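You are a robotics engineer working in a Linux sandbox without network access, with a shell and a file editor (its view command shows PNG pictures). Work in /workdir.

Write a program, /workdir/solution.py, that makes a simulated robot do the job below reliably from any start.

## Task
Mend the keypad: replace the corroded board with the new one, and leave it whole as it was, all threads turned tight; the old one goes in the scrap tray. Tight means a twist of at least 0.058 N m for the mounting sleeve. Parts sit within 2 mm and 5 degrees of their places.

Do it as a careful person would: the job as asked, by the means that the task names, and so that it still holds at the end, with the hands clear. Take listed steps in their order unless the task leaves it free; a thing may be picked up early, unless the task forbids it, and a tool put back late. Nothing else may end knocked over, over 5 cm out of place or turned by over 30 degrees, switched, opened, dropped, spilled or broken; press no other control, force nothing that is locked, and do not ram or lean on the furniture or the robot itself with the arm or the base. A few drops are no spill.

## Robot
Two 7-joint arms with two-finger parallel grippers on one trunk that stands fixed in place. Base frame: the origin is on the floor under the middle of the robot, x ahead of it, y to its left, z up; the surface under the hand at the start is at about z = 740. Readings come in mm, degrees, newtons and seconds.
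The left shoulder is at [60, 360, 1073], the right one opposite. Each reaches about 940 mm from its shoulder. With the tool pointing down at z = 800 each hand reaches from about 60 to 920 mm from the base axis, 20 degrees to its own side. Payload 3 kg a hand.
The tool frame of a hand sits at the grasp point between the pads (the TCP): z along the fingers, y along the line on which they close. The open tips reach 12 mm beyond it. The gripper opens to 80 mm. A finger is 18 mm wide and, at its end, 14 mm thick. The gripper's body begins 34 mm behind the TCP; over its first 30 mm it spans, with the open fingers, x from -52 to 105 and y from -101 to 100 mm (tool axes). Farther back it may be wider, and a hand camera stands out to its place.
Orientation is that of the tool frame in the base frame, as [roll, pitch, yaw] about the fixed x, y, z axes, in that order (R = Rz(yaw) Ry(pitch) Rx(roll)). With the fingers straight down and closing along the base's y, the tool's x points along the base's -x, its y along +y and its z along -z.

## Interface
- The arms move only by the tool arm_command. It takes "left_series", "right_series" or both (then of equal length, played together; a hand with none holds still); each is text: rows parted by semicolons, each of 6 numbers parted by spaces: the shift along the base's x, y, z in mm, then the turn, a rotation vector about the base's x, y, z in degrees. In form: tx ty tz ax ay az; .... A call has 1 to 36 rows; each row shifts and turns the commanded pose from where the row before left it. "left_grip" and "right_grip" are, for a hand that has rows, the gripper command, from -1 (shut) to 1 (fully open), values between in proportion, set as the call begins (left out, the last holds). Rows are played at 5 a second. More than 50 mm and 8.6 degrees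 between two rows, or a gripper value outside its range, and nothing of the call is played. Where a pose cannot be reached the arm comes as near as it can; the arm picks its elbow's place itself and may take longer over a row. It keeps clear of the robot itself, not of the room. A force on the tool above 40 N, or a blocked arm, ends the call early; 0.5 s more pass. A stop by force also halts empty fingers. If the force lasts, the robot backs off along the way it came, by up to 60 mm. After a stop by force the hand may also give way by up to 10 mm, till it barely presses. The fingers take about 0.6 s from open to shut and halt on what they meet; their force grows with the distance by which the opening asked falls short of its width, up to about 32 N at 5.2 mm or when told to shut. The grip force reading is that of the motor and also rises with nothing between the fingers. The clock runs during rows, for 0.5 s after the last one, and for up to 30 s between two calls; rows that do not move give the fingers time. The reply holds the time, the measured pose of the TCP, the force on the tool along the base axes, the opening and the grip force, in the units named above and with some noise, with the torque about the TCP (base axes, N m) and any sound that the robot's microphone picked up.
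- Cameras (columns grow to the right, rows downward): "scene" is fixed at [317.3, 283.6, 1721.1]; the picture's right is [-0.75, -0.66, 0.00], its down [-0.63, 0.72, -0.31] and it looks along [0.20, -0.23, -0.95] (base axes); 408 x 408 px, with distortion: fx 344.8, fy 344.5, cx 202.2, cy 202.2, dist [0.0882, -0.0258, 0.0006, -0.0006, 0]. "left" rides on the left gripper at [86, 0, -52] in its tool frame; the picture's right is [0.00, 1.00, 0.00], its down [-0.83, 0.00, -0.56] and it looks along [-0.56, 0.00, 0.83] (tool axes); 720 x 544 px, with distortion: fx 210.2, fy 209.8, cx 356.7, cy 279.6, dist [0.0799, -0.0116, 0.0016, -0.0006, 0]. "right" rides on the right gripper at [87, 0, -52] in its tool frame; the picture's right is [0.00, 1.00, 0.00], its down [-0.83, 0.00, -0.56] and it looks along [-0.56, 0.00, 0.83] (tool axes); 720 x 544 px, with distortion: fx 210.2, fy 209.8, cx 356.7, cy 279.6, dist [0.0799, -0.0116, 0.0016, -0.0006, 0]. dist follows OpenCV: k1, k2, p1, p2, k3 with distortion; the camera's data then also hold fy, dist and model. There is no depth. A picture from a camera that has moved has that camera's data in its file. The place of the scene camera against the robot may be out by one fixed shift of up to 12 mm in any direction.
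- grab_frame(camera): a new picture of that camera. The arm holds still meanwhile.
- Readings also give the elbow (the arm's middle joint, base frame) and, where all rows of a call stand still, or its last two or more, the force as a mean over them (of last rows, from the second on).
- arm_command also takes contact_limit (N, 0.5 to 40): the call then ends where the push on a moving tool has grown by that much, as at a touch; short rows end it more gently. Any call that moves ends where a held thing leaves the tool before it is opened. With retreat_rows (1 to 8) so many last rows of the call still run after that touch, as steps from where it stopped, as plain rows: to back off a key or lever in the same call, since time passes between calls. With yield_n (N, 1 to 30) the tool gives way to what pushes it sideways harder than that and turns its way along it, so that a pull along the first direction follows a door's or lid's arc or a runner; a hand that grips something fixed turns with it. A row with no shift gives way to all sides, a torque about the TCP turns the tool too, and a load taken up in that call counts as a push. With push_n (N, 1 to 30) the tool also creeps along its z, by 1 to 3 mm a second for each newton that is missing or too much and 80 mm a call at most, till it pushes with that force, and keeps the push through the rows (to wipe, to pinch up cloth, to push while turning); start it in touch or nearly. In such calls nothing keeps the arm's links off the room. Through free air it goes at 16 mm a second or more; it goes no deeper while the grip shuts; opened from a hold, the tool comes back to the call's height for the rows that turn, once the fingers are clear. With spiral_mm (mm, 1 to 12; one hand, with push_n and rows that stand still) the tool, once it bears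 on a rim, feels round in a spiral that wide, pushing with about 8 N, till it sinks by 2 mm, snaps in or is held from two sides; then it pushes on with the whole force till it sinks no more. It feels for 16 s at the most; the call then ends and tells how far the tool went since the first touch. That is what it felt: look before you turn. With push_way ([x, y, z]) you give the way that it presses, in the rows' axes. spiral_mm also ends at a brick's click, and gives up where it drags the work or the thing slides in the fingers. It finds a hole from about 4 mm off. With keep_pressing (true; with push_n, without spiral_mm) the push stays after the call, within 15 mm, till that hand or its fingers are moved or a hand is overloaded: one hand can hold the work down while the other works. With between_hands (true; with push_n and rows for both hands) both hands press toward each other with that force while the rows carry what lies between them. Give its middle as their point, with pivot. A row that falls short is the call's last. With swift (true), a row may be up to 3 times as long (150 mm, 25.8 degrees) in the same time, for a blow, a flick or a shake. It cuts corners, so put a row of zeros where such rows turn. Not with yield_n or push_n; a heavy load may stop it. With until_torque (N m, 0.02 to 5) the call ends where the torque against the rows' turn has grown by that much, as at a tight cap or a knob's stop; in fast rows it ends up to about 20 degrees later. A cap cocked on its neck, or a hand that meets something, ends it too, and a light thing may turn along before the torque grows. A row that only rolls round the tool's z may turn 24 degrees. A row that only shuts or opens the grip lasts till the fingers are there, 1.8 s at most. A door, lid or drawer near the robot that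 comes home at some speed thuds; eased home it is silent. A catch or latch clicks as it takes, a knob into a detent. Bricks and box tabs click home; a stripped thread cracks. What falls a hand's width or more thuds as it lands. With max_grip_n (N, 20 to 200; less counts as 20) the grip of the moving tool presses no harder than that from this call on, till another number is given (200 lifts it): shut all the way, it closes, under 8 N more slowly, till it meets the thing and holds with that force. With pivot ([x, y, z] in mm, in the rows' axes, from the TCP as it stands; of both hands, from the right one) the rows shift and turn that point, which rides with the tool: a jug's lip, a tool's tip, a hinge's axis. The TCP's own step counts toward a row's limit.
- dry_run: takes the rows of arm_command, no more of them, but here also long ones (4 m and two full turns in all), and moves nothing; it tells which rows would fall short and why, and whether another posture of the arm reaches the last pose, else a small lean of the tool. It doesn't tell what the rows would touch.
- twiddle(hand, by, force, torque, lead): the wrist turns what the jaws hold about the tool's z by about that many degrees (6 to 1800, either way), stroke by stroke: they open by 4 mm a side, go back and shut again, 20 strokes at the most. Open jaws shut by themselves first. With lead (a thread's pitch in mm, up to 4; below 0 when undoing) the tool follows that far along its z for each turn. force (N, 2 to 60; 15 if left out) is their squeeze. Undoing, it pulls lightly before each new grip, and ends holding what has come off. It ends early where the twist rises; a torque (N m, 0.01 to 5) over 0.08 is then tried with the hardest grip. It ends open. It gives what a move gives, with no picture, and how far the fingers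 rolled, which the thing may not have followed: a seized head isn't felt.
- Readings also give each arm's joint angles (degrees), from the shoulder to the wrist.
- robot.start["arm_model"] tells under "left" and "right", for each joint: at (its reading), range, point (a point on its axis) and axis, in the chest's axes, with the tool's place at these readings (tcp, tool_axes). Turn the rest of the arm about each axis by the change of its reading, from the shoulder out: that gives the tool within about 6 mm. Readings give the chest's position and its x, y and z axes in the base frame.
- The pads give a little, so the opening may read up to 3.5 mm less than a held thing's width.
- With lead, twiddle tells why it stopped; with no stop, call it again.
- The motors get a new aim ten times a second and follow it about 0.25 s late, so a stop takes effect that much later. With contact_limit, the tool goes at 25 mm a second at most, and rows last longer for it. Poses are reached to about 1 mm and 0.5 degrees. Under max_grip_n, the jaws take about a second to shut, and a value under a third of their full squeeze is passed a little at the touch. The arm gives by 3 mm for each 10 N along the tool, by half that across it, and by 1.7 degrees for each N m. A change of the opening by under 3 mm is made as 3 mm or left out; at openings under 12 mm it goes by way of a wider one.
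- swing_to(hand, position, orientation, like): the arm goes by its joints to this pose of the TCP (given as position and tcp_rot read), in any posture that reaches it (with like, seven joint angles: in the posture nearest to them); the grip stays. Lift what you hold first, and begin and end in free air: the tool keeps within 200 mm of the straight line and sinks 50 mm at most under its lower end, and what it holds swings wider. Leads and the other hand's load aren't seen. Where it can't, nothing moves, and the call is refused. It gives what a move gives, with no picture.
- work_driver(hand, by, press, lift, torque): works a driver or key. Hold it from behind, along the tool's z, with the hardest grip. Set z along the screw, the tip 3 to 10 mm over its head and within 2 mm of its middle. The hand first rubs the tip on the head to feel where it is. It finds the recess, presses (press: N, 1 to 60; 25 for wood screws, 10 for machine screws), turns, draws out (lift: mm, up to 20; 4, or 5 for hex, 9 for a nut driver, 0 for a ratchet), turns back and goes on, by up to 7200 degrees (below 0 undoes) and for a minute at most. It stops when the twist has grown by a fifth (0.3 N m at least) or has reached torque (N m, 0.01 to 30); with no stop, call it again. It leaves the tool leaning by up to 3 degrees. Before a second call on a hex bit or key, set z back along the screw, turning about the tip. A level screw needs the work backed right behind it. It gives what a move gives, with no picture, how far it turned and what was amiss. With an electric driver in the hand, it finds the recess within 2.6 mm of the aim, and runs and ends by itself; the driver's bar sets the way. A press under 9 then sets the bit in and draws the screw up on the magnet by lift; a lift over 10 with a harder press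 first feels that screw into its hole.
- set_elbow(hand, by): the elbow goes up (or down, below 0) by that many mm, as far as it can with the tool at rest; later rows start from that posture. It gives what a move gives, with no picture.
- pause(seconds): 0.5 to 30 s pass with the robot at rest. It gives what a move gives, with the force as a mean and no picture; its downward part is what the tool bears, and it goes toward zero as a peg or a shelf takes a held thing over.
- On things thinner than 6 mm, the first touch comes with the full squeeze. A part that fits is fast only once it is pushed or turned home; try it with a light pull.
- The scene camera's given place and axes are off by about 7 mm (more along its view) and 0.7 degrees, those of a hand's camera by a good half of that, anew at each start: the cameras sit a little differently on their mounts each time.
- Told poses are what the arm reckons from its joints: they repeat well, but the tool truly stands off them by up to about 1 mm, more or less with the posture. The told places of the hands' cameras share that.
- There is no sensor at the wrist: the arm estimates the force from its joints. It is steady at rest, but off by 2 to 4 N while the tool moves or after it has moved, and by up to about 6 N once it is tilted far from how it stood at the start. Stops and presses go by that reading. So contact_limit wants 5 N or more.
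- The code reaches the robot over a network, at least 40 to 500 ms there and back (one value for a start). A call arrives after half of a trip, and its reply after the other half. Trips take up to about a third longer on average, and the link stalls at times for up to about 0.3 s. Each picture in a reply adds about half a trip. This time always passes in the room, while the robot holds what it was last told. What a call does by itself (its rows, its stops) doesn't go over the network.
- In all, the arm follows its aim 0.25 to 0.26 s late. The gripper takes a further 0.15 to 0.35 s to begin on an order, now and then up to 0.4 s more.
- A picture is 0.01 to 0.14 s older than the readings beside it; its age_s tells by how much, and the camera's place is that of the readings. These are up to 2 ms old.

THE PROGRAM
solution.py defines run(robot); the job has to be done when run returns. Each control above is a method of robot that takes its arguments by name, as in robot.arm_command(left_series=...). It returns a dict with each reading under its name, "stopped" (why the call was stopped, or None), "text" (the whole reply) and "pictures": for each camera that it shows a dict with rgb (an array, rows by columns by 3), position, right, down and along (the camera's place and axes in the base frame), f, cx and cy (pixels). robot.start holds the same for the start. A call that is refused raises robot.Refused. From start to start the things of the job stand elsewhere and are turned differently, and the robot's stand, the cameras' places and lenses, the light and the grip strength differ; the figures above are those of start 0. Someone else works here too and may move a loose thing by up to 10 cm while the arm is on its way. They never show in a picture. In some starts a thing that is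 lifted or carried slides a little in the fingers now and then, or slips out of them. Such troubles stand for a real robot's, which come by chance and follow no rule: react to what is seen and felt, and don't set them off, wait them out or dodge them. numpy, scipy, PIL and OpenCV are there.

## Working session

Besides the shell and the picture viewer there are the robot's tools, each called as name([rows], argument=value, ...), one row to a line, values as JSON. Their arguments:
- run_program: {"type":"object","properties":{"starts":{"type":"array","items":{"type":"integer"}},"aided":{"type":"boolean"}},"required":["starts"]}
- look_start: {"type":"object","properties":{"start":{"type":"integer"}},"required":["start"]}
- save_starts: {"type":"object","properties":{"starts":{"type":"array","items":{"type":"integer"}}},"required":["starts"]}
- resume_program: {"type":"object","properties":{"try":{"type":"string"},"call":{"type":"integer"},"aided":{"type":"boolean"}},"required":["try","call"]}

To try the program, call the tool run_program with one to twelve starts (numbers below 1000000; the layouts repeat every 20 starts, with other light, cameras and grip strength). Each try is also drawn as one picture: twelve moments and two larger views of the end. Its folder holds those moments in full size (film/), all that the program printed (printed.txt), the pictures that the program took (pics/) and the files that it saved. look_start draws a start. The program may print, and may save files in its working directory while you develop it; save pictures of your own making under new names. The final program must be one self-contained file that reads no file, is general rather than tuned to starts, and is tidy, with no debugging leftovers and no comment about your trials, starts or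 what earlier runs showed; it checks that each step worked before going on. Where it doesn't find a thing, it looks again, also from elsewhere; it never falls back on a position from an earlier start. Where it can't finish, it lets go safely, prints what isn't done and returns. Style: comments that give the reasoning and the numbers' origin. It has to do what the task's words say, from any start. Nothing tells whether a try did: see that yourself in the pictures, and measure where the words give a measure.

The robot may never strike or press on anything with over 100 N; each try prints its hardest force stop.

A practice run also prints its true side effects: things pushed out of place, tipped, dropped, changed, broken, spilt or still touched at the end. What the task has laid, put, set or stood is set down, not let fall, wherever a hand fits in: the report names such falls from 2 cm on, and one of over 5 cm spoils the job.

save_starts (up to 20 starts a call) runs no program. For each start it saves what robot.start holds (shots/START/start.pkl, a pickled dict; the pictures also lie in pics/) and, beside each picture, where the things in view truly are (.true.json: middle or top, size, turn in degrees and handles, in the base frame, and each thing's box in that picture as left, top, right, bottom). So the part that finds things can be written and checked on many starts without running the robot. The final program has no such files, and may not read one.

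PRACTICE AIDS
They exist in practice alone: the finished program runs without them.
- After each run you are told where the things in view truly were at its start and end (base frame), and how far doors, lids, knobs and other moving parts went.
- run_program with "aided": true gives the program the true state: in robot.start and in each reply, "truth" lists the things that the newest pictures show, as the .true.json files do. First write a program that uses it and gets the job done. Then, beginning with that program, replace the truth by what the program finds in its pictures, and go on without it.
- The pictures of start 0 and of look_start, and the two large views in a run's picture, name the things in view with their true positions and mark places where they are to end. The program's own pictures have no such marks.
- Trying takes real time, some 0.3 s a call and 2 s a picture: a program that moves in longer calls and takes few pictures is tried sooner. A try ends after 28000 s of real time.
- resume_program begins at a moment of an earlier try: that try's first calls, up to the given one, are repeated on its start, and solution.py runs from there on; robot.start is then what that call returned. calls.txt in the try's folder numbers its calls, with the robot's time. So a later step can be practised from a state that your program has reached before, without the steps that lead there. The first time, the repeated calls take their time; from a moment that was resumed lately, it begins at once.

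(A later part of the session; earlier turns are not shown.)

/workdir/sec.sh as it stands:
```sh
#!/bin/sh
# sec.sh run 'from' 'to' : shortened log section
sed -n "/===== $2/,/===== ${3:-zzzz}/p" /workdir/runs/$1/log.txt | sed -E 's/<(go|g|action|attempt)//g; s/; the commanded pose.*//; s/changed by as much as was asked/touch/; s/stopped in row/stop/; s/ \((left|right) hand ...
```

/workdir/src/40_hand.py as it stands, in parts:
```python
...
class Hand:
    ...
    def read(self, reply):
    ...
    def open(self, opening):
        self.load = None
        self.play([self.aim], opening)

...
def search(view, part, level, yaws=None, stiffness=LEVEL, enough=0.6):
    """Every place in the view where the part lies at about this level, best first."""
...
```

```bash
cd /workdir && sh(){ W=330 ./sec.sh "$@" | sed -E "s/J \[[^]]*\]//; s/\[\('L'.*//; s/,\('L'.*//" | cut -c1-${C:-215}; }; echo 4; sh 014_start4 'take off the left' 'take off the back' | tail -18; echo 5; sh 014_start5 'put back the retainer' 'put back the back' | grep -v -E "travel| look " | tail -62
```

```text
4
57 t274 twiddle<unscrew<fetch<move_to l twiddle {'hand': 'left','by': -1800,'lead': -1.0,'force': 30} [645.5,112.2,798.4] y119.1 w 15.8 g 27.2 F [-1.2,0.2,0.3]  ['fingers rolled: -541.0','strokes: 6','stopped: it ha
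58 t275 shut<unscrew<fetch<move_to l r1 {'max_grip_n': 200,'grip': -1.0} [645.5,112.3,798.4] y119.1 w 15.8 g 27.5 F [-1.2,0.2,0.4]  
59 t276 move<unscrew<fetch<move_to l r1  [645.5,111.9,800.6] y119.1 w 15.8 g 27.8 F [-0.5,-0.4,-0.7]  
60 look 19 unscrew<fetch<move_to<park l
61 t277 move<feel<fetch<move_to l r6 {'contact_limit': 15} [645.7,112.3,817.4] y119.1 w 15.8 g 27.9 F [0.6,0.9,-1.3]  
62 t278 move<fetch<move_to<park l r1  [645.7,112.4,817.1] y119.1 w 15.8 g 27.5 F [0.4,0.8,-1.3]  
63 look 20 check_hold<_check_hold<fetch<move_to l
   ## hold left sleeve was [  0.    0.  -20.5] y-0.00 t[0. 0.] now [  0.    0.  -20.5] y-0.00 t[0. 0.] true-est [-0.3 -0.2 -0.6] yaw -23 tilt 0
64 t282 move<carry<put_aside l r18  [551.5,149.9,785.7] y0.1 w 15.8 g 27.7 F [0.3,1.3,0.8]  
65 t285 move<feel<put_aside l r13 {'contact_limit': 6.0} [551.5,149.6,760.8] y0.2 w 15.8 g 27.0 F [-0.8,1.1,0.4]  ["stop 11: touch
66 t287 open<let_go<put_aside l r1 {'grip': -0.41} [551.5,149.6,760.8] y0.2 w 23.8 g 0.3 F [-0.5,1.0,-0.1]  
67 t288 move<let_go<put_aside l r2  [551.2,150.3,788.3] y0.2 w 23.8 g 0.0 F [-0.7,0.0,-0.3]  
68 t289 move<travel<seek l r2  [551.6,149.4,827.6] y0.2 w 23.8 g 0.2 F [-0.6,0.3,0.8]  
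69 t290 move<travel<seek l r3 {'grip': 1.0} [501.2,150.3,910.0] y0.2 w 79.6 g 0.0 F [0.9,1.2,0.6]  
70 look 21 seek<put_aside l
   ## seek left sleeve [550.98 149.83 741.02] y-15.10 t[ 1.3 -0.1] T([551.0,150.0,755.0],158.0,0)
===== take off the left sleeve 70
===== take off the back plate 70
5
185 t419 move<clip<mount<fit_retainer r r1  [642.4,-44.1,772.6] y89.5 w 21.0 g 41.6 F [-0.4,-3.2,13.3]  
186 t419 move<clip<mount<fit_retainer r r1  [642.5,-44.1,772.6] y89.4 w 21.0 g 41.1 F [-0.6,-3.6,14.9]  
187 t420 move<clip<mount<fit_retainer r r1  [642.5,-44.1,772.6] y89.4 w 21.0 g 41.1 F [-2.0,-3.9,16.3]  
188 t421 move<clip<mount<fit_retainer r r1  [642.5,-44.0,772.4] y89.5 w 21.0 g 41.1 F [-2.2,-4.1,17.2]  
189 t422 move<clip<mount<fit_retainer r r1  [642.5,-44.0,772.3] y89.5 w 21.0 g 40.9 F [-3.4,-4.8,20.5]  
190 t423 move<clip<mount<fit_retainer r r1  [642.6,-44.0,772.2] y89.5 w 21.0 g 41.0 F [-5.1,-5.9,23.3]  
191 t423 move<clip<mount<fit_retainer r r1  [642.6,-44.0,772.2] y89.5 w 21.0 g 40.5 F [-3.2,-5.1,22.7]  
192 t424 move<clip<mount<fit_retainer r r1  [642.7,-44.0,772.2] y89.5 w 21.0 g 40.9 F [-4.5,-5.7,24.8]  
193 t425 move<clip<mount<fit_retainer r r1  [642.7,-44.0,772.2] y89.5 w 21.0 g 40.9 F [-5.7,-6.4,27.2]  
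194 t426 move<clip<mount<fit_retainer r r1  [642.8,-44.0,772.1] y89.6 w 21.0 g 40.8 F [-8.0,-7.8,30.5]  
195 t426 move<clip<mount<fit_retainer r r1  [642.8,-44.0,772.1] y89.6 w 21.0 g 40.8 F [-6.9,-6.9,30.3]  
196 t427 move<clip<mount<fit_retainer r r1  [642.9,-44.0,772.1] y89.6 w 21.0 g 40.9 F [-9.7,-9.3,36.0]  
197 t429 move<clip<mount<fit_retainer r r1  [643.5,-44.0,772.9] y89.6 w 21.0 g 40.6 F [-3.2,-2.1,6.8]  ['stop 1: passed its limit at 40 N (the readings are from after the stop); the commanded ']
198 t429 move<clip<mount<fit_retainer r r1  [643.5,-44.0,772.9] y89.6 w 21.0 g 41.0 F [-3.1,-2.4,6.7]  
199 t431 open<let_go<clip<mount r r1 {'grip': -0.28} [643.2,-43.9,773.3] y89.7 w 29.0 g 0.0 F [0.0,0.1,0.6]  
200 t432 move<let_go<clip<mount r r2  [643.8,-44.5,799.2] y89.7 w 29.0 g 0.1 F [-0.9,0.1,1.0]  
201 t433 move<let_go<put_aside r r2  [643.7,-44.2,827.7] y89.6 w 29.0 g 0.0 F [-1.3,0.8,0.8]  
===== put back the retainer 201
   ## recognise retainer exp [643.67 -69.61 756.91] y-0.15 t[0. 0.] got [644.33 -69.37 758.26] y-0.09 t[-0. -0.] q0.93 T([645.0,-69.0,763.0],0.0,0)
204 t439 move<unclip<fetch<mount l r19 {'grip': 0.4} [644.9,48.6,798.1] y-89.9 w 56.0 g 0.2 F [-0.2,-2.2,-1.1]  
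205 t441 move<feel<unclip<fetch l r8 {'contact_limit': 6.0} [644.9,48.9,782.3] y-90.4 w 56.0 g 0.2 F [-0.6,-2.6,1.1]  ["stop 8: touch
206 t443 unclip<fetch<mount<fit_retainer l r8 {'push_n': 30,'push_way': [-0.001,-0.42,-0.91],'keep_pressing': True} [645.2,47.4,780.7] y-90.4 w 56.0 g 0.2 F [-13.0,14.4,26.8]  
   ## recognise retainer exp [644.33 -69.37 758.26] y-0.09 t[-0. -0.] got [644.14 -70.36 758.1 ] y-0.07 t[-0. -0.] q0.93 T([645.0,-70.0,763.0],0.0,0)
208 t444 moverip<unclip<fetch r r1  [641.7,-45.1,786.4] y89.7 w 29.0 g 0.0 F [0.6,0.5,1.4]  
209 t446 move<feelrip<unclip r r5 {'contact_limit': 7} [641.5,-45.6,773.5] y89.7 w 29.0 g 0.1 F [0.9,1.1,1.3]  
210 t447 shutrip<unclip<fetch r r1 {'max_grip_n': 200,'grip': -1.0} [642.9,-45.5,773.5] y89.6 w 21.0 g 41.2 F [4.5,1.7,1.4]  
211 t448 move<unclip<fetch<mount r r1  [643.0,-45.5,774.6] y89.6 w 21.0 g 41.0 F [7.0,2.4,-0.9]  
212 t449 move<unclip<fetch<mount r r1  [642.8,-45.6,775.6] y89.6 w 21.0 g 41.2 F [7.1,2.8,-1.7]  
213 t450 move<unclip<fetch<mount r r1  [642.9,-45.5,777.3] y89.6 w 21.0 g 41.0 F [7.4,2.4,-1.8]  
214 t454 move<unclip<fetch<mount l r20  [512.9,396.3,878.2] y0.1 w 56.0 g 0.1 F [-0.9,-1.7,-2.0]  
215 t456 move<feel<fetch<mount r r6 {'contact_limit': 15} [641.9,-44.9,794.9] y89.7 w 21.0 g 41.0 F [0.7,1.2,0.4]  
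216 t457 move<fetch<mount<fit_retainer r r1  [642.3,-45.4,809.0] y89.6 w 21.0 g 41.3 F [0.9,2.7,-0.6]  
   ## hold retainer was [-24.08  -2.   -15.4 ] y-90.00 t[0. 0.] now [-24.62  -2.19 -15.13] y-89.85 t[-0.6  0.1] true-est [ 0.9 -0.7 -0.1] yaw 0 tilt 0
218 t458 move<carry<insert<mount r r3  [641.6,-43.9,794.2] y89.7 w 21.0 g 41.1 F [-0.7,2.1,1.2]  
   ## hold retainer was [-24.62  -2.19 -15.13] y-89.85 t[-0.6  0.1] now [-24.68  -2.18 -15.2 ] y-89.85 t[-0.2  0.2] true-est [ 0.5 -0.4 -0.5] yaw 0 tilt 1
   ## track_panel True [643.5   -0.52 739.79] y-0.08 t[ 0. -0.] q1.00
220 t459 move<settle<insert<mount r r1  [641.1,-44.7,784.9] y89.7 w 21.0 g 41.0 F [-0.3,1.6,1.7]  
221 t461 move<feel<insert<mount r r6 {'contact_limit': 6.0} [642.1,-45.1,773.4] y89.6 w 21.0 g 40.6 F [0.5,2.0,4.2]  ["stop 6: touch
222 t462 move<clip<mount<fit_retainer r r1  [642.1,-45.2,773.4] y89.6 w 21.0 g 40.7 F [2.8,2.3,4.9]  
223 t463 move<clip<mount<fit_retainer r r1  [642.1,-45.1,773.3] y89.6 w 21.0 g 40.9 F [2.3,2.1,6.6]  
224 t463 move<clip<mount<fit_retainer r r1  [642.1,-45.1,773.3] y89.6 w 21.0 g 41.5 F [2.0,1.7,8.6]  
225 t464 move<clip<mount<fit_retainer r r1  [642.2,-45.0,773.2] y89.6 w 21.0 g 40.5 F [1.2,0.6,10.7]  
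226 t465 move<clip<mount<fit_retainer r r1  [642.4,-44.8,773.2] y89.6 w 21.0 g 40.8 F [0.3,0.7,12.5]  
227 t466 move<clip<mount<fit_retainer r r1  [642.5,-44.8,772.9] y89.6 w 21.0 g 41.7 F [-0.9,-0.1,15.0]  
228 t466 move<clip<mount<fit_retainer r r1  [642.7,-44.7,772.7] y89.6 w 21.0 g 41.2 F [-2.4,-1.0,17.2]  
229 t467 move<clip<mount<fit_retainer r r1  [642.8,-44.5,772.7] y89.6 w 21.0 g 41.0 F [-1.8,-0.2,16.2]  
230 t468 move<clip<mount<fit_retainer r r1  [642.9,-44.4,772.4] y89.6 w 21.0 g 40.4 F [-0.5,0.4,17.0]  
231 t469 move<clip<mount<fit_retainer r r1  [643.0,-44.4,772.3] y89.6 w 21.0 g 40.9 F [-1.0,0.2,19.8]  
232 t470 move<clip<mount<fit_retainer r r1  [643.0,-44.4,772.2] y89.6 w 21.0 g 40.7 F [-1.6,-0.2,21.6]  
233 t470 move<clip<mount<fit_retainer r r1  [643.0,-44.4,772.1] y89.6 w 21.0 g 40.8 F [-3.2,-1.3,24.4]  
234 t471 move<clip<mount<fit_retainer r r1  [643.0,-44.4,772.1] y89.6 w 21.0 g 41.0 F [-4.3,-1.2,26.3]  
235 t472 move<clip<mount<fit_retainer r r1  [643.1,-44.3,772.1] y89.6 w 21.0 g 41.1 F [-4.6,-2.0,28.9]  
236 t473 move<clip<mount<fit_retainer r r1  [643.1,-44.3,772.1] y89.7 w 21.0 g 41.1 F [-4.6,-2.5,28.9]  
237 t474 move<clip<mount<fit_retainer r r1  [643.2,-44.3,772.1] y89.7 w 21.0 g 40.9 F [-7.2,-2.8,32.4]  
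238 t474 move<clip<mount<fit_retainer r r1  [643.2,-44.2,772.0] y89.7 w 21.0 g 41.0 F [-7.7,-3.7,34.4]  
239 t475 move<clip<mount<fit_retainer r r1  [643.3,-44.2,772.0] y89.7 w 21.0 g 40.9 F [-9.0,-4.5,38.0]  
240 t476 move<clip<mount<fit_retainer r r1  [643.4,-44.1,772.0] y89.7 w 21.0 g 40.8 F [-8.3,-4.2,37.8]  
241 t477 move<clip<mount<fit_retainer r r1  [643.3,-44.4,771.8] y89.7 w 21.2 g 41.4 F [-0.6,1.5,4.2]  ['heard: snap']
242 t478 open<let_go<mount<fit_retainer r r1 {'grip': -0.27} [643.3,-44.4,772.0] y89.8 w 29.2 g 0.2 F [-0.3,2.0,3.4]  
243 t479 move<let_go<mount<fit_retainer r r2  [642.9,-44.3,799.2] y89.7 w 29.2 g 0.0 F [-0.7,0.2,1.1]  
   ## recognise retainer exp [643.4  -70.52 756.79] y-0.08 t[0. 0.] got [644.31 -69.3  757.06] y-0.21 t[-0. -0.] q0.94 T([645.0,-69.0,762.0],0.0,0)
===== put back the back plate 244
```

```bash
cd /workdir && cat > t22.py <<'E'
import re,sys,glob
for run in sys.argv[1:]:
    L=open(f'/workdir/runs/{run}/log.txt').read().split('\n')
    def P(l):
        m=re.search(r'\[([-\d.]+), ([-\d.]+), ([-\d.]+)\] y\S+ w (\S+) g (\S+) F \[([-\d.]+), ([-\d.]+), ([-\d.]+)\]',l); return [float(v) for v in m.groups()]
    un=[l for l in L if re.match(r'\d+ t\d+ (move|shut<grip)<unclip',l) and ' r r1' in l]
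    s=' '.join('%.0f%s'%(P(l)[7],'POP' if 'pop' in l else '') for l in un)
    cl=[l for l in L if re.match(r'\d+ t\d+ move<clip',l)]
    z0=P(cl[0])[2] if cl else 0
    print(run[4:],'g',P(un[0])[4] if un else '','pull',s,'| push',' '.join('%.0f/%.0f%s'%(P(l)[7],10*(z0-P(l)[2]),'SNAP' if 'snap' in l else '') for l in cl))
E
python t22.py $(cd runs; ls -d 014_* 013_start3)
```

```text
start3 g 38.9 pull -0 -1 -5 -7 -11 -0POP | push 1/0 3/1 5/2 6/2 8/3 10/3 11/8 10/9 12/12 15/15SNAP 0/13
start0 g 32.2 pull -1 -4 -6 -10 -0POP | push 2/0 4/0 6/1 7/1 9/1 12/2 13/4 14/6 14/17SNAP 3/15
start1 g 38.3 pull 1POP -1 -4 -8 -10 -14 0POP | push 3/0 4/1 7/-2 8/-1 10/0 12/2 12/3 13/11SNAP 2/10
start10 g 32.0 pull 1POP 3 0 1 | push 5/0 7/1 9/2 13/3 14/5 16/10 16/11 20/15SNAP 6/15
start11 g 43.5 pull -1POP -0 -3 -4 | push 0/0 2/2 4/4 6/5 8/2 10/2 12/3 14/5 15/11SNAP -1/11
start12 g 44.1 pull 3 1 -2 -7 -1POP | push 3/0 5/2 8/3 10/6 12/10 12/11 15/11 18/11 20/12 23/15SNAP 3/14
start2 g 41.2 pull 2 -1 -3 -7 1POP | push 2/0 4/1 6/3 8/4 9/4 11/5 14/9 15/11 15/11 18/13SNAP 1/13
start4 g 34.1 pull -0POP -1 -2 -2 | push 3/0 5/1 8/1 8/2 10/2 13/4 14/6 14/7 17/8 20/14SNAP 2/12
start5 g 41.0 pull 3 1 -3 -5 -10 -11 -0POP 1 -1 -2 -2 | push 4/0 7/2 8/2 11/2 11/3 13/5 15/5 16/5 17/7 20/8 23/9 23/9 25/9 27/9 30/10 30/10 36/10 7/2 7/2 5/-3 7/-2 9/-2 11/-1 12/-1 15/2 17/4 16/4 17/7 20/8 22/9 24/10 26/10 29/10 29/10 32/10 34/11 38/11 38/11 4/13SNAP
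start6 g 37.6 pull 3 1 -2 -7 0POP | push 3/0 5/1 7/2 9/2 10/8 12/13 14/13 16/14 19/14 20/14 22/16 24/19 24/20 27/20 31/23SNAP 4/23
start7 g 29.1 pull 4 0 -5 4POP | push 4/0 7/1 9/2 11/4 12/8 12/11 14/12 17/13 18/15 21/17 23/19 22/19 24/20 30/23SNAP 3/22
start8 g 42.0 pull 1 -1 -6 -8 2POP | push 5/0 7/1 10/2 13/2 14/4 16/3 16/4 18/5 20/7 23/13SNAP 2/11
start9 g 37.7 pull -1 -3 -5 -9 -12 -0POP | push 2/0 5/0 6/1 8/1 9/2 10/2 12/4 14/6 15/7 16/14SNAP 1/13
```

```bash
cd /workdir && sh(){ W=330 ./sec.sh "$@" | sed -E "s/J \[[^]]*\]//; s/\[\('L'.*//; s/,\('L'.*//" | cut -c1-${C:-205}; }; echo 8; sh 014_start8 'put in the new' 'put back the ret' | grep -v -E "travel| look " | head -30; echo 11; sh 014_start11 'take out the ret' 'put the corr' | grep -v -E "travel| look " | head -22; echo 9;  sh 014_start9 'put the corr' 'put in the new' | grep -v -E "travel| look "
```

```text
8
===== put in the new board 138
   ## reserve [-189. -100.    0.] y-0.00 t[0. 0.]
   ## track_panel True [545.04   0.17 740.3 ] y0.03 t[0. 0.] q0.99
   ## seek new board [ 403.94 -270.14  739.43] y-36.72 t[-0.1  0.1] T([404.0,-270.0,746.0],-37.0,0)
   ## recognise new board exp [ 403.94 -270.14  739.43] y-36.72 t[-0.1  0.1] got [ 403.75 -269.81  740.08] y-36.72 t[0. 0.] q0.82 T([404.0,-270.0,746.0],-37.0,0)
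150 t422 moverip<fetch<mount r r1  [403.3,-270.4,766.9] y-36.9 w 29.0 g 0.1 F [-1.4,0.9,1.7]  
151 t424 move<feelrip<fetch r r5 {'contact_limit': 7} [403.9,-270.8,754.5] y-36.8 w 29.0 g 0.1 F [-2.3,0.1,1.3]  
152 t426 shutrip<fetch<mount r r1 {'max_grip_n': 200,'grip': -1.0} [403.8,-271.0,754.5] y-36.8 w 21.0 g 42.0 F [-2.3,0.0,1.3]  
153 t428 move<feel<fetch<mount r r6 {'contact_limit': 15} [403.7,-270.2,772.2] y-36.8 w 21.0 g 41.9 F [-1.4,0.4,0.5]  
154 t429 move<fetch<mount<fit_new_board r r2  [403.0,-270.4,798.5] y-36.9 w 21.0 g 41.5 F [-1.4,-0.2,-0.2]  
   ## hold new board was [ -0.21   0.   -14.42] y-0.00 t[0. 0.] now [ -0.36   0.04 -14.17] y-0.13 t[-0.8 -0. ] true-est [ 0.8 -0.3  0.7] yaw 0 tilt 0
156 t432 move<carry<insert<mount r r24  [453.8,-201.2,798.7] y-23.6 w 0.0 g 32.1 F [-2.1,0.0,1.5]  ['stop 9: the held thing left the tool
157 t433 open<let_go<put_aside r r1 {'grip': -0.8} [453.7,-201.1,798.7] y-23.6 w 8.0 g 0.1 F [-1.7,0.6,1.2]  
158 t434 move<let_go<put_aside r r2  [453.4,-200.9,826.9] y-23.6 w 8.0 g 0.1 F [-0.2,-0.4,0.4]  
   ## seek new board [ 441.29 -213.93  740.05] y-25.32 t[-0.1  0.8] T([442.0,-214.0,746.0],-25.0,0)
===== put in the new board 161
   ## reserve [-189. -100.    0.] y0.00 t[0. 0.]
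   ## track_panel True [544.96  -0.03 740.18] y0.08 t[0. 0.] q1.00
   ## seek new board [ 441.66 -214.09  739.55] y-25.11 t[-0.   0.1] T([442.0,-214.0,746.0],-25.0,0)
   ## recognise new board exp [ 441.66 -214.09  739.55] y-25.11 t[-0.   0.1] got [ 441.09 -213.26  740.06] y-25.22 t[-0.  0.] q0.87 T([442.0,-214.0,746.0],-25.0,0)
171 t451 moverip<fetch<mount r r1  [441.1,-214.1,767.1] y-25.1 w 29.4 g 0.1 F [-1.9,-0.7,2.2]  
172 t453 move<feelrip<fetch r r5 {'contact_limit': 7} [441.6,-214.2,754.7] y-25.1 w 29.4 g 0.0 F [-1.2,0.2,-0.1]  
173 t454 shutrip<fetch<mount r r1 {'max_grip_n': 200,'grip': -1.0} [441.6,-214.3,754.8] y-25.1 w 21.0 g 41.9 F [-1.2,0.1,0.0]  
174 t456 move<feel<fetch<mount r r6 {'contact_limit': 15} [441.3,-214.5,772.2] y-25.2 w 21.0 g 42.3 F [0.2,0.7,0.9]  
175 t458 move<fetch<mount<fit_new_board r r2  [441.1,-214.2,799.0] y-25.2 w 21.0 g 42.3 F [-1.3,1.9,0.4]  
   ## hold new board was [ -0.35   0.   -14.74] y-0.00 t[0. 0.] now [ -0.46   0.05 -14.6 ] y-0.05 t[-0.2  0. ] true-est [ 0.8 -0.5  0.6] yaw 0 tilt 0
177 t463 move<carry<insert<mount r r18  [546.7,-69.6,790.8] y0.3 w 21.0 g 42.2 F [-1.1,-0.7,1.2]  
   ## hold new board was [ -0.46   0.05 -14.6 ] y-0.05 t[-0.2  0. ] now [ -0.03  -0.06 -14.5 ] y-0.12 t[-0.4 -0.2] true-est [ 1.  -0.9 -0.3] yaw -0 tilt 0
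   ## track_panel True [544.99   0.04 740.22] y0.07 t[0. 0.] q0.99
179 t464 move<settle<insert<mount r r1  [545.6,-70.7,781.4] y0.2 w 21.0 g 42.0 F [-0.2,-0.1,0.3]  
11
===== take out the retainer 88
   ## track_panel True [595.32 149.67 740.96] y-0.10 t[ 0. -0.] q0.97
   ## reserve [-98.  35.   0.] y-0.00 t[0. 0.]
   ## recognise retainer exp [595.62  79.22 757.93] y-0.06 t[-0.  0.] got [594.5   79.79 757.77] y-0.20 t[-0. -0.] q0.89 T([594.0,81.0,762.0],0.0,0)
98 t304 move<unclip<fetch<move_to l r19 {'grip': 0.4} [595.8,198.1,798.7] y-90.1 w 55.6 g 0.1 F [1.6,0.7,-0.4]  
99 t306 move<feel<unclip<fetch l r8 {'contact_limit': 6.0} [595.1,198.4,782.6] y-90.1 w 55.6 g 0.1 F [1.8,1.2,0.2]  ["stop 8: touch
100 t308 unclip<fetch<move_to<park l r8 {'push_n': 30,'push_way': [-0.001,-0.42,-0.91],'keep_pressing': True} [596.2,197.4,781.0] y-90.1 w 55.6 g 0.0 F [-7.7,13.8,26.4]  
   ## recognise retainer exp [594.5   79.79 757.77] y-0.20 t[-0. -0.] got [595.69  78.99 757.96] y-0.21 t[-0. -0.] q0.92 T([595.0,80.0,762.0],0.0,0)
102 t309 moverip<unclip<fetch r r1  [591.5,102.7,786.6] y89.8 w 29.3 g 0.0 F [-0.3,1.5,-0.8]  
103 t311 move<feelrip<unclip r r5 {'contact_limit': 7} [591.8,103.2,780.1] y89.8 w 29.2 g 0.0 F [2.1,-1.5,-2.4]  ["stop 5: touch
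104 t316 move<unclip<fetch<move_to l r20  [464.7,544.9,879.9] y0.2 w 55.6 g 0.1 F [1.2,0.5,1.1]  
105 t316 move<let_go<put_aside r r2  [592.2,102.5,808.1] y89.7 w 29.3 g 0.1 F [0.1,0.1,-1.4]  
===== take out the retainer 105
   ## track_panel True [595.88 148.68 740.73] y-0.12 t[ 0. -0.] q0.92
   ## reserve [-98.  35.   0.] y-0.00 t[0. 0.]
   ## recognise retainer exp [595.69  78.99 757.96] y-0.21 t[-0. -0.] got [595.47  78.86 757.97] y-0.18 t[-0.  0.] q0.92 T([595.0,80.0,762.0],0.0,0)
114 t333 move<unclip<fetch<move_to l r19 {'grip': 0.4} [596.0,197.2,798.4] y-90.3 w 55.6 g 0.1 F [1.0,2.2,-0.2]  
115 t335 move<feel<unclip<fetch l r8 {'contact_limit': 6.0} [596.1,196.7,782.6] y-90.3 w 55.6 g 0.1 F [1.4,1.9,0.9]  ["stop 8: touch
116 t338 unclip<fetch<move_to<park l r8 {'push_n': 30,'push_way': [-0.001,-0.42,-0.91],'keep_pressing': True} [596.1,196.5,780.8] y-90.4 w 55.6 g 0.0 F [-10.3,11.9,28.4]  
   ## recognise retainer exp [595.47  78.86 757.97] y-0.18 t[-0.  0.] got [595.52  79.11 757.89] y-0.26 t[-0. -0.] q0.87 T([595.0,80.0,762.0],0.0,0)
118 t339 moverip<unclip<fetch r r1  [592.3,102.6,787.0] y89.8 w 29.3 g 0.0 F [-0.7,-0.3,-0.5]  
119 t340 move<feelrip<unclip r r5 {'contact_limit': 7} [591.8,103.0,774.3] y89.8 w 29.3 g 0.0 F [-0.2,-0.4,-0.3]  
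9
===== put the corroded board in the scrap tray 120
   ## seek scrap tray [590.57 439.4  736.57] y-2.33 t[9.7 2.7] T([585.0,440.0,754.0],0.0,0)
   ## recognise corroded board exp [595.33  79.48 754.59] y0.05 t[ 0. -0.] got [596.12  80.88 754.72] y-0.39 t[ 0. -0.] q0.87 T([595.0,80.0,761.0],0.0,0)
127 t361 moverip<fetch<move_to l r1  [596.2,80.3,781.9] y-0.6 w 29.2 g 0.1 F [-0.3,-0.4,1.3]  
128 t363 move<feelrip<fetch l r5 {'contact_limit': 7} [595.7,80.0,768.7] y-0.6 w 29.2 g 0.1 F [-1.2,0.2,3.3]  
129 t364 shutrip<fetch<move_to l r1 {'max_grip_n': 200,'grip': -1.0} [595.7,80.2,768.7] y-0.6 w 21.1 g 38.3 F [0.2,0.1,0.3]  
130 t366 move<feel<fetch<move_to l r6 {'contact_limit': 15} [595.3,79.9,786.6] y-0.6 w 21.1 g 37.9 F [-0.1,0.5,-2.2]  
131 t367 move<fetch<move_to<scrap_old_board l r2  [595.6,80.3,804.9] y-0.6 w 21.1 g 37.1 F [-0.6,-0.6,-0.9]  
   ## hold corroded board was [ -0.2    0.   -13.98] y-0.00 t[0. 0.] now [ -0.74  -0.08 -13.85] y0.73 t[-0.  -0.1] true-est [-0.5  0.2  1. ] yaw -0 tilt 0
133 t375 move<carry<set_down<move_to l r33  [589.6,440.5,772.5] y-3.3 w 21.1 g 38.1 F [1.2,-0.3,1.2]  
   ## hold corroded board was [ -0.74  -0.08 -13.85] y0.73 t[-0.  -0.1] now [ -0.8   -0.14 -13.87] y0.54 t[-0.3 -0.2] true-est [-0.4  0.1  0.4] yaw -0 tilt 0
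135 t376 move<set_down<move_to<scrap_old_board l r1  [590.2,439.4,763.2] y-3.3 w 21.1 g 37.9 F [1.0,-0.8,2.2]  
136 t378 move<feel<set_down<move_to l r5 {'contact_limit': 6.0} [591.3,439.2,757.9] y-3.3 w 21.1 g 38.2 F [-0.8,-0.5,2.6]  ["stop 5: touch
137 t380 open<let_go<set_down<move_to l r1 {'grip': -0.27} [590.5,438.8,757.8] y-3.3 w 29.2 g 0.0 F [-0.1,-0.1,1.5]  
138 t381 move<let_go<set_down<move_to l r2  [590.5,440.2,785.5] y-3.2 w 29.2 g 0.1 F [0.4,0.3,-2.0]  
   ## recognise corroded board exp [591.11 439.6  742.74] y-2.33 t[ 0. -0.] got [590.59 439.16 743.64] y-2.87 t[ 0. -0.] q0.91 T([590.0,439.0,750.0],-3.0,0)
===== put in the new board 139
```

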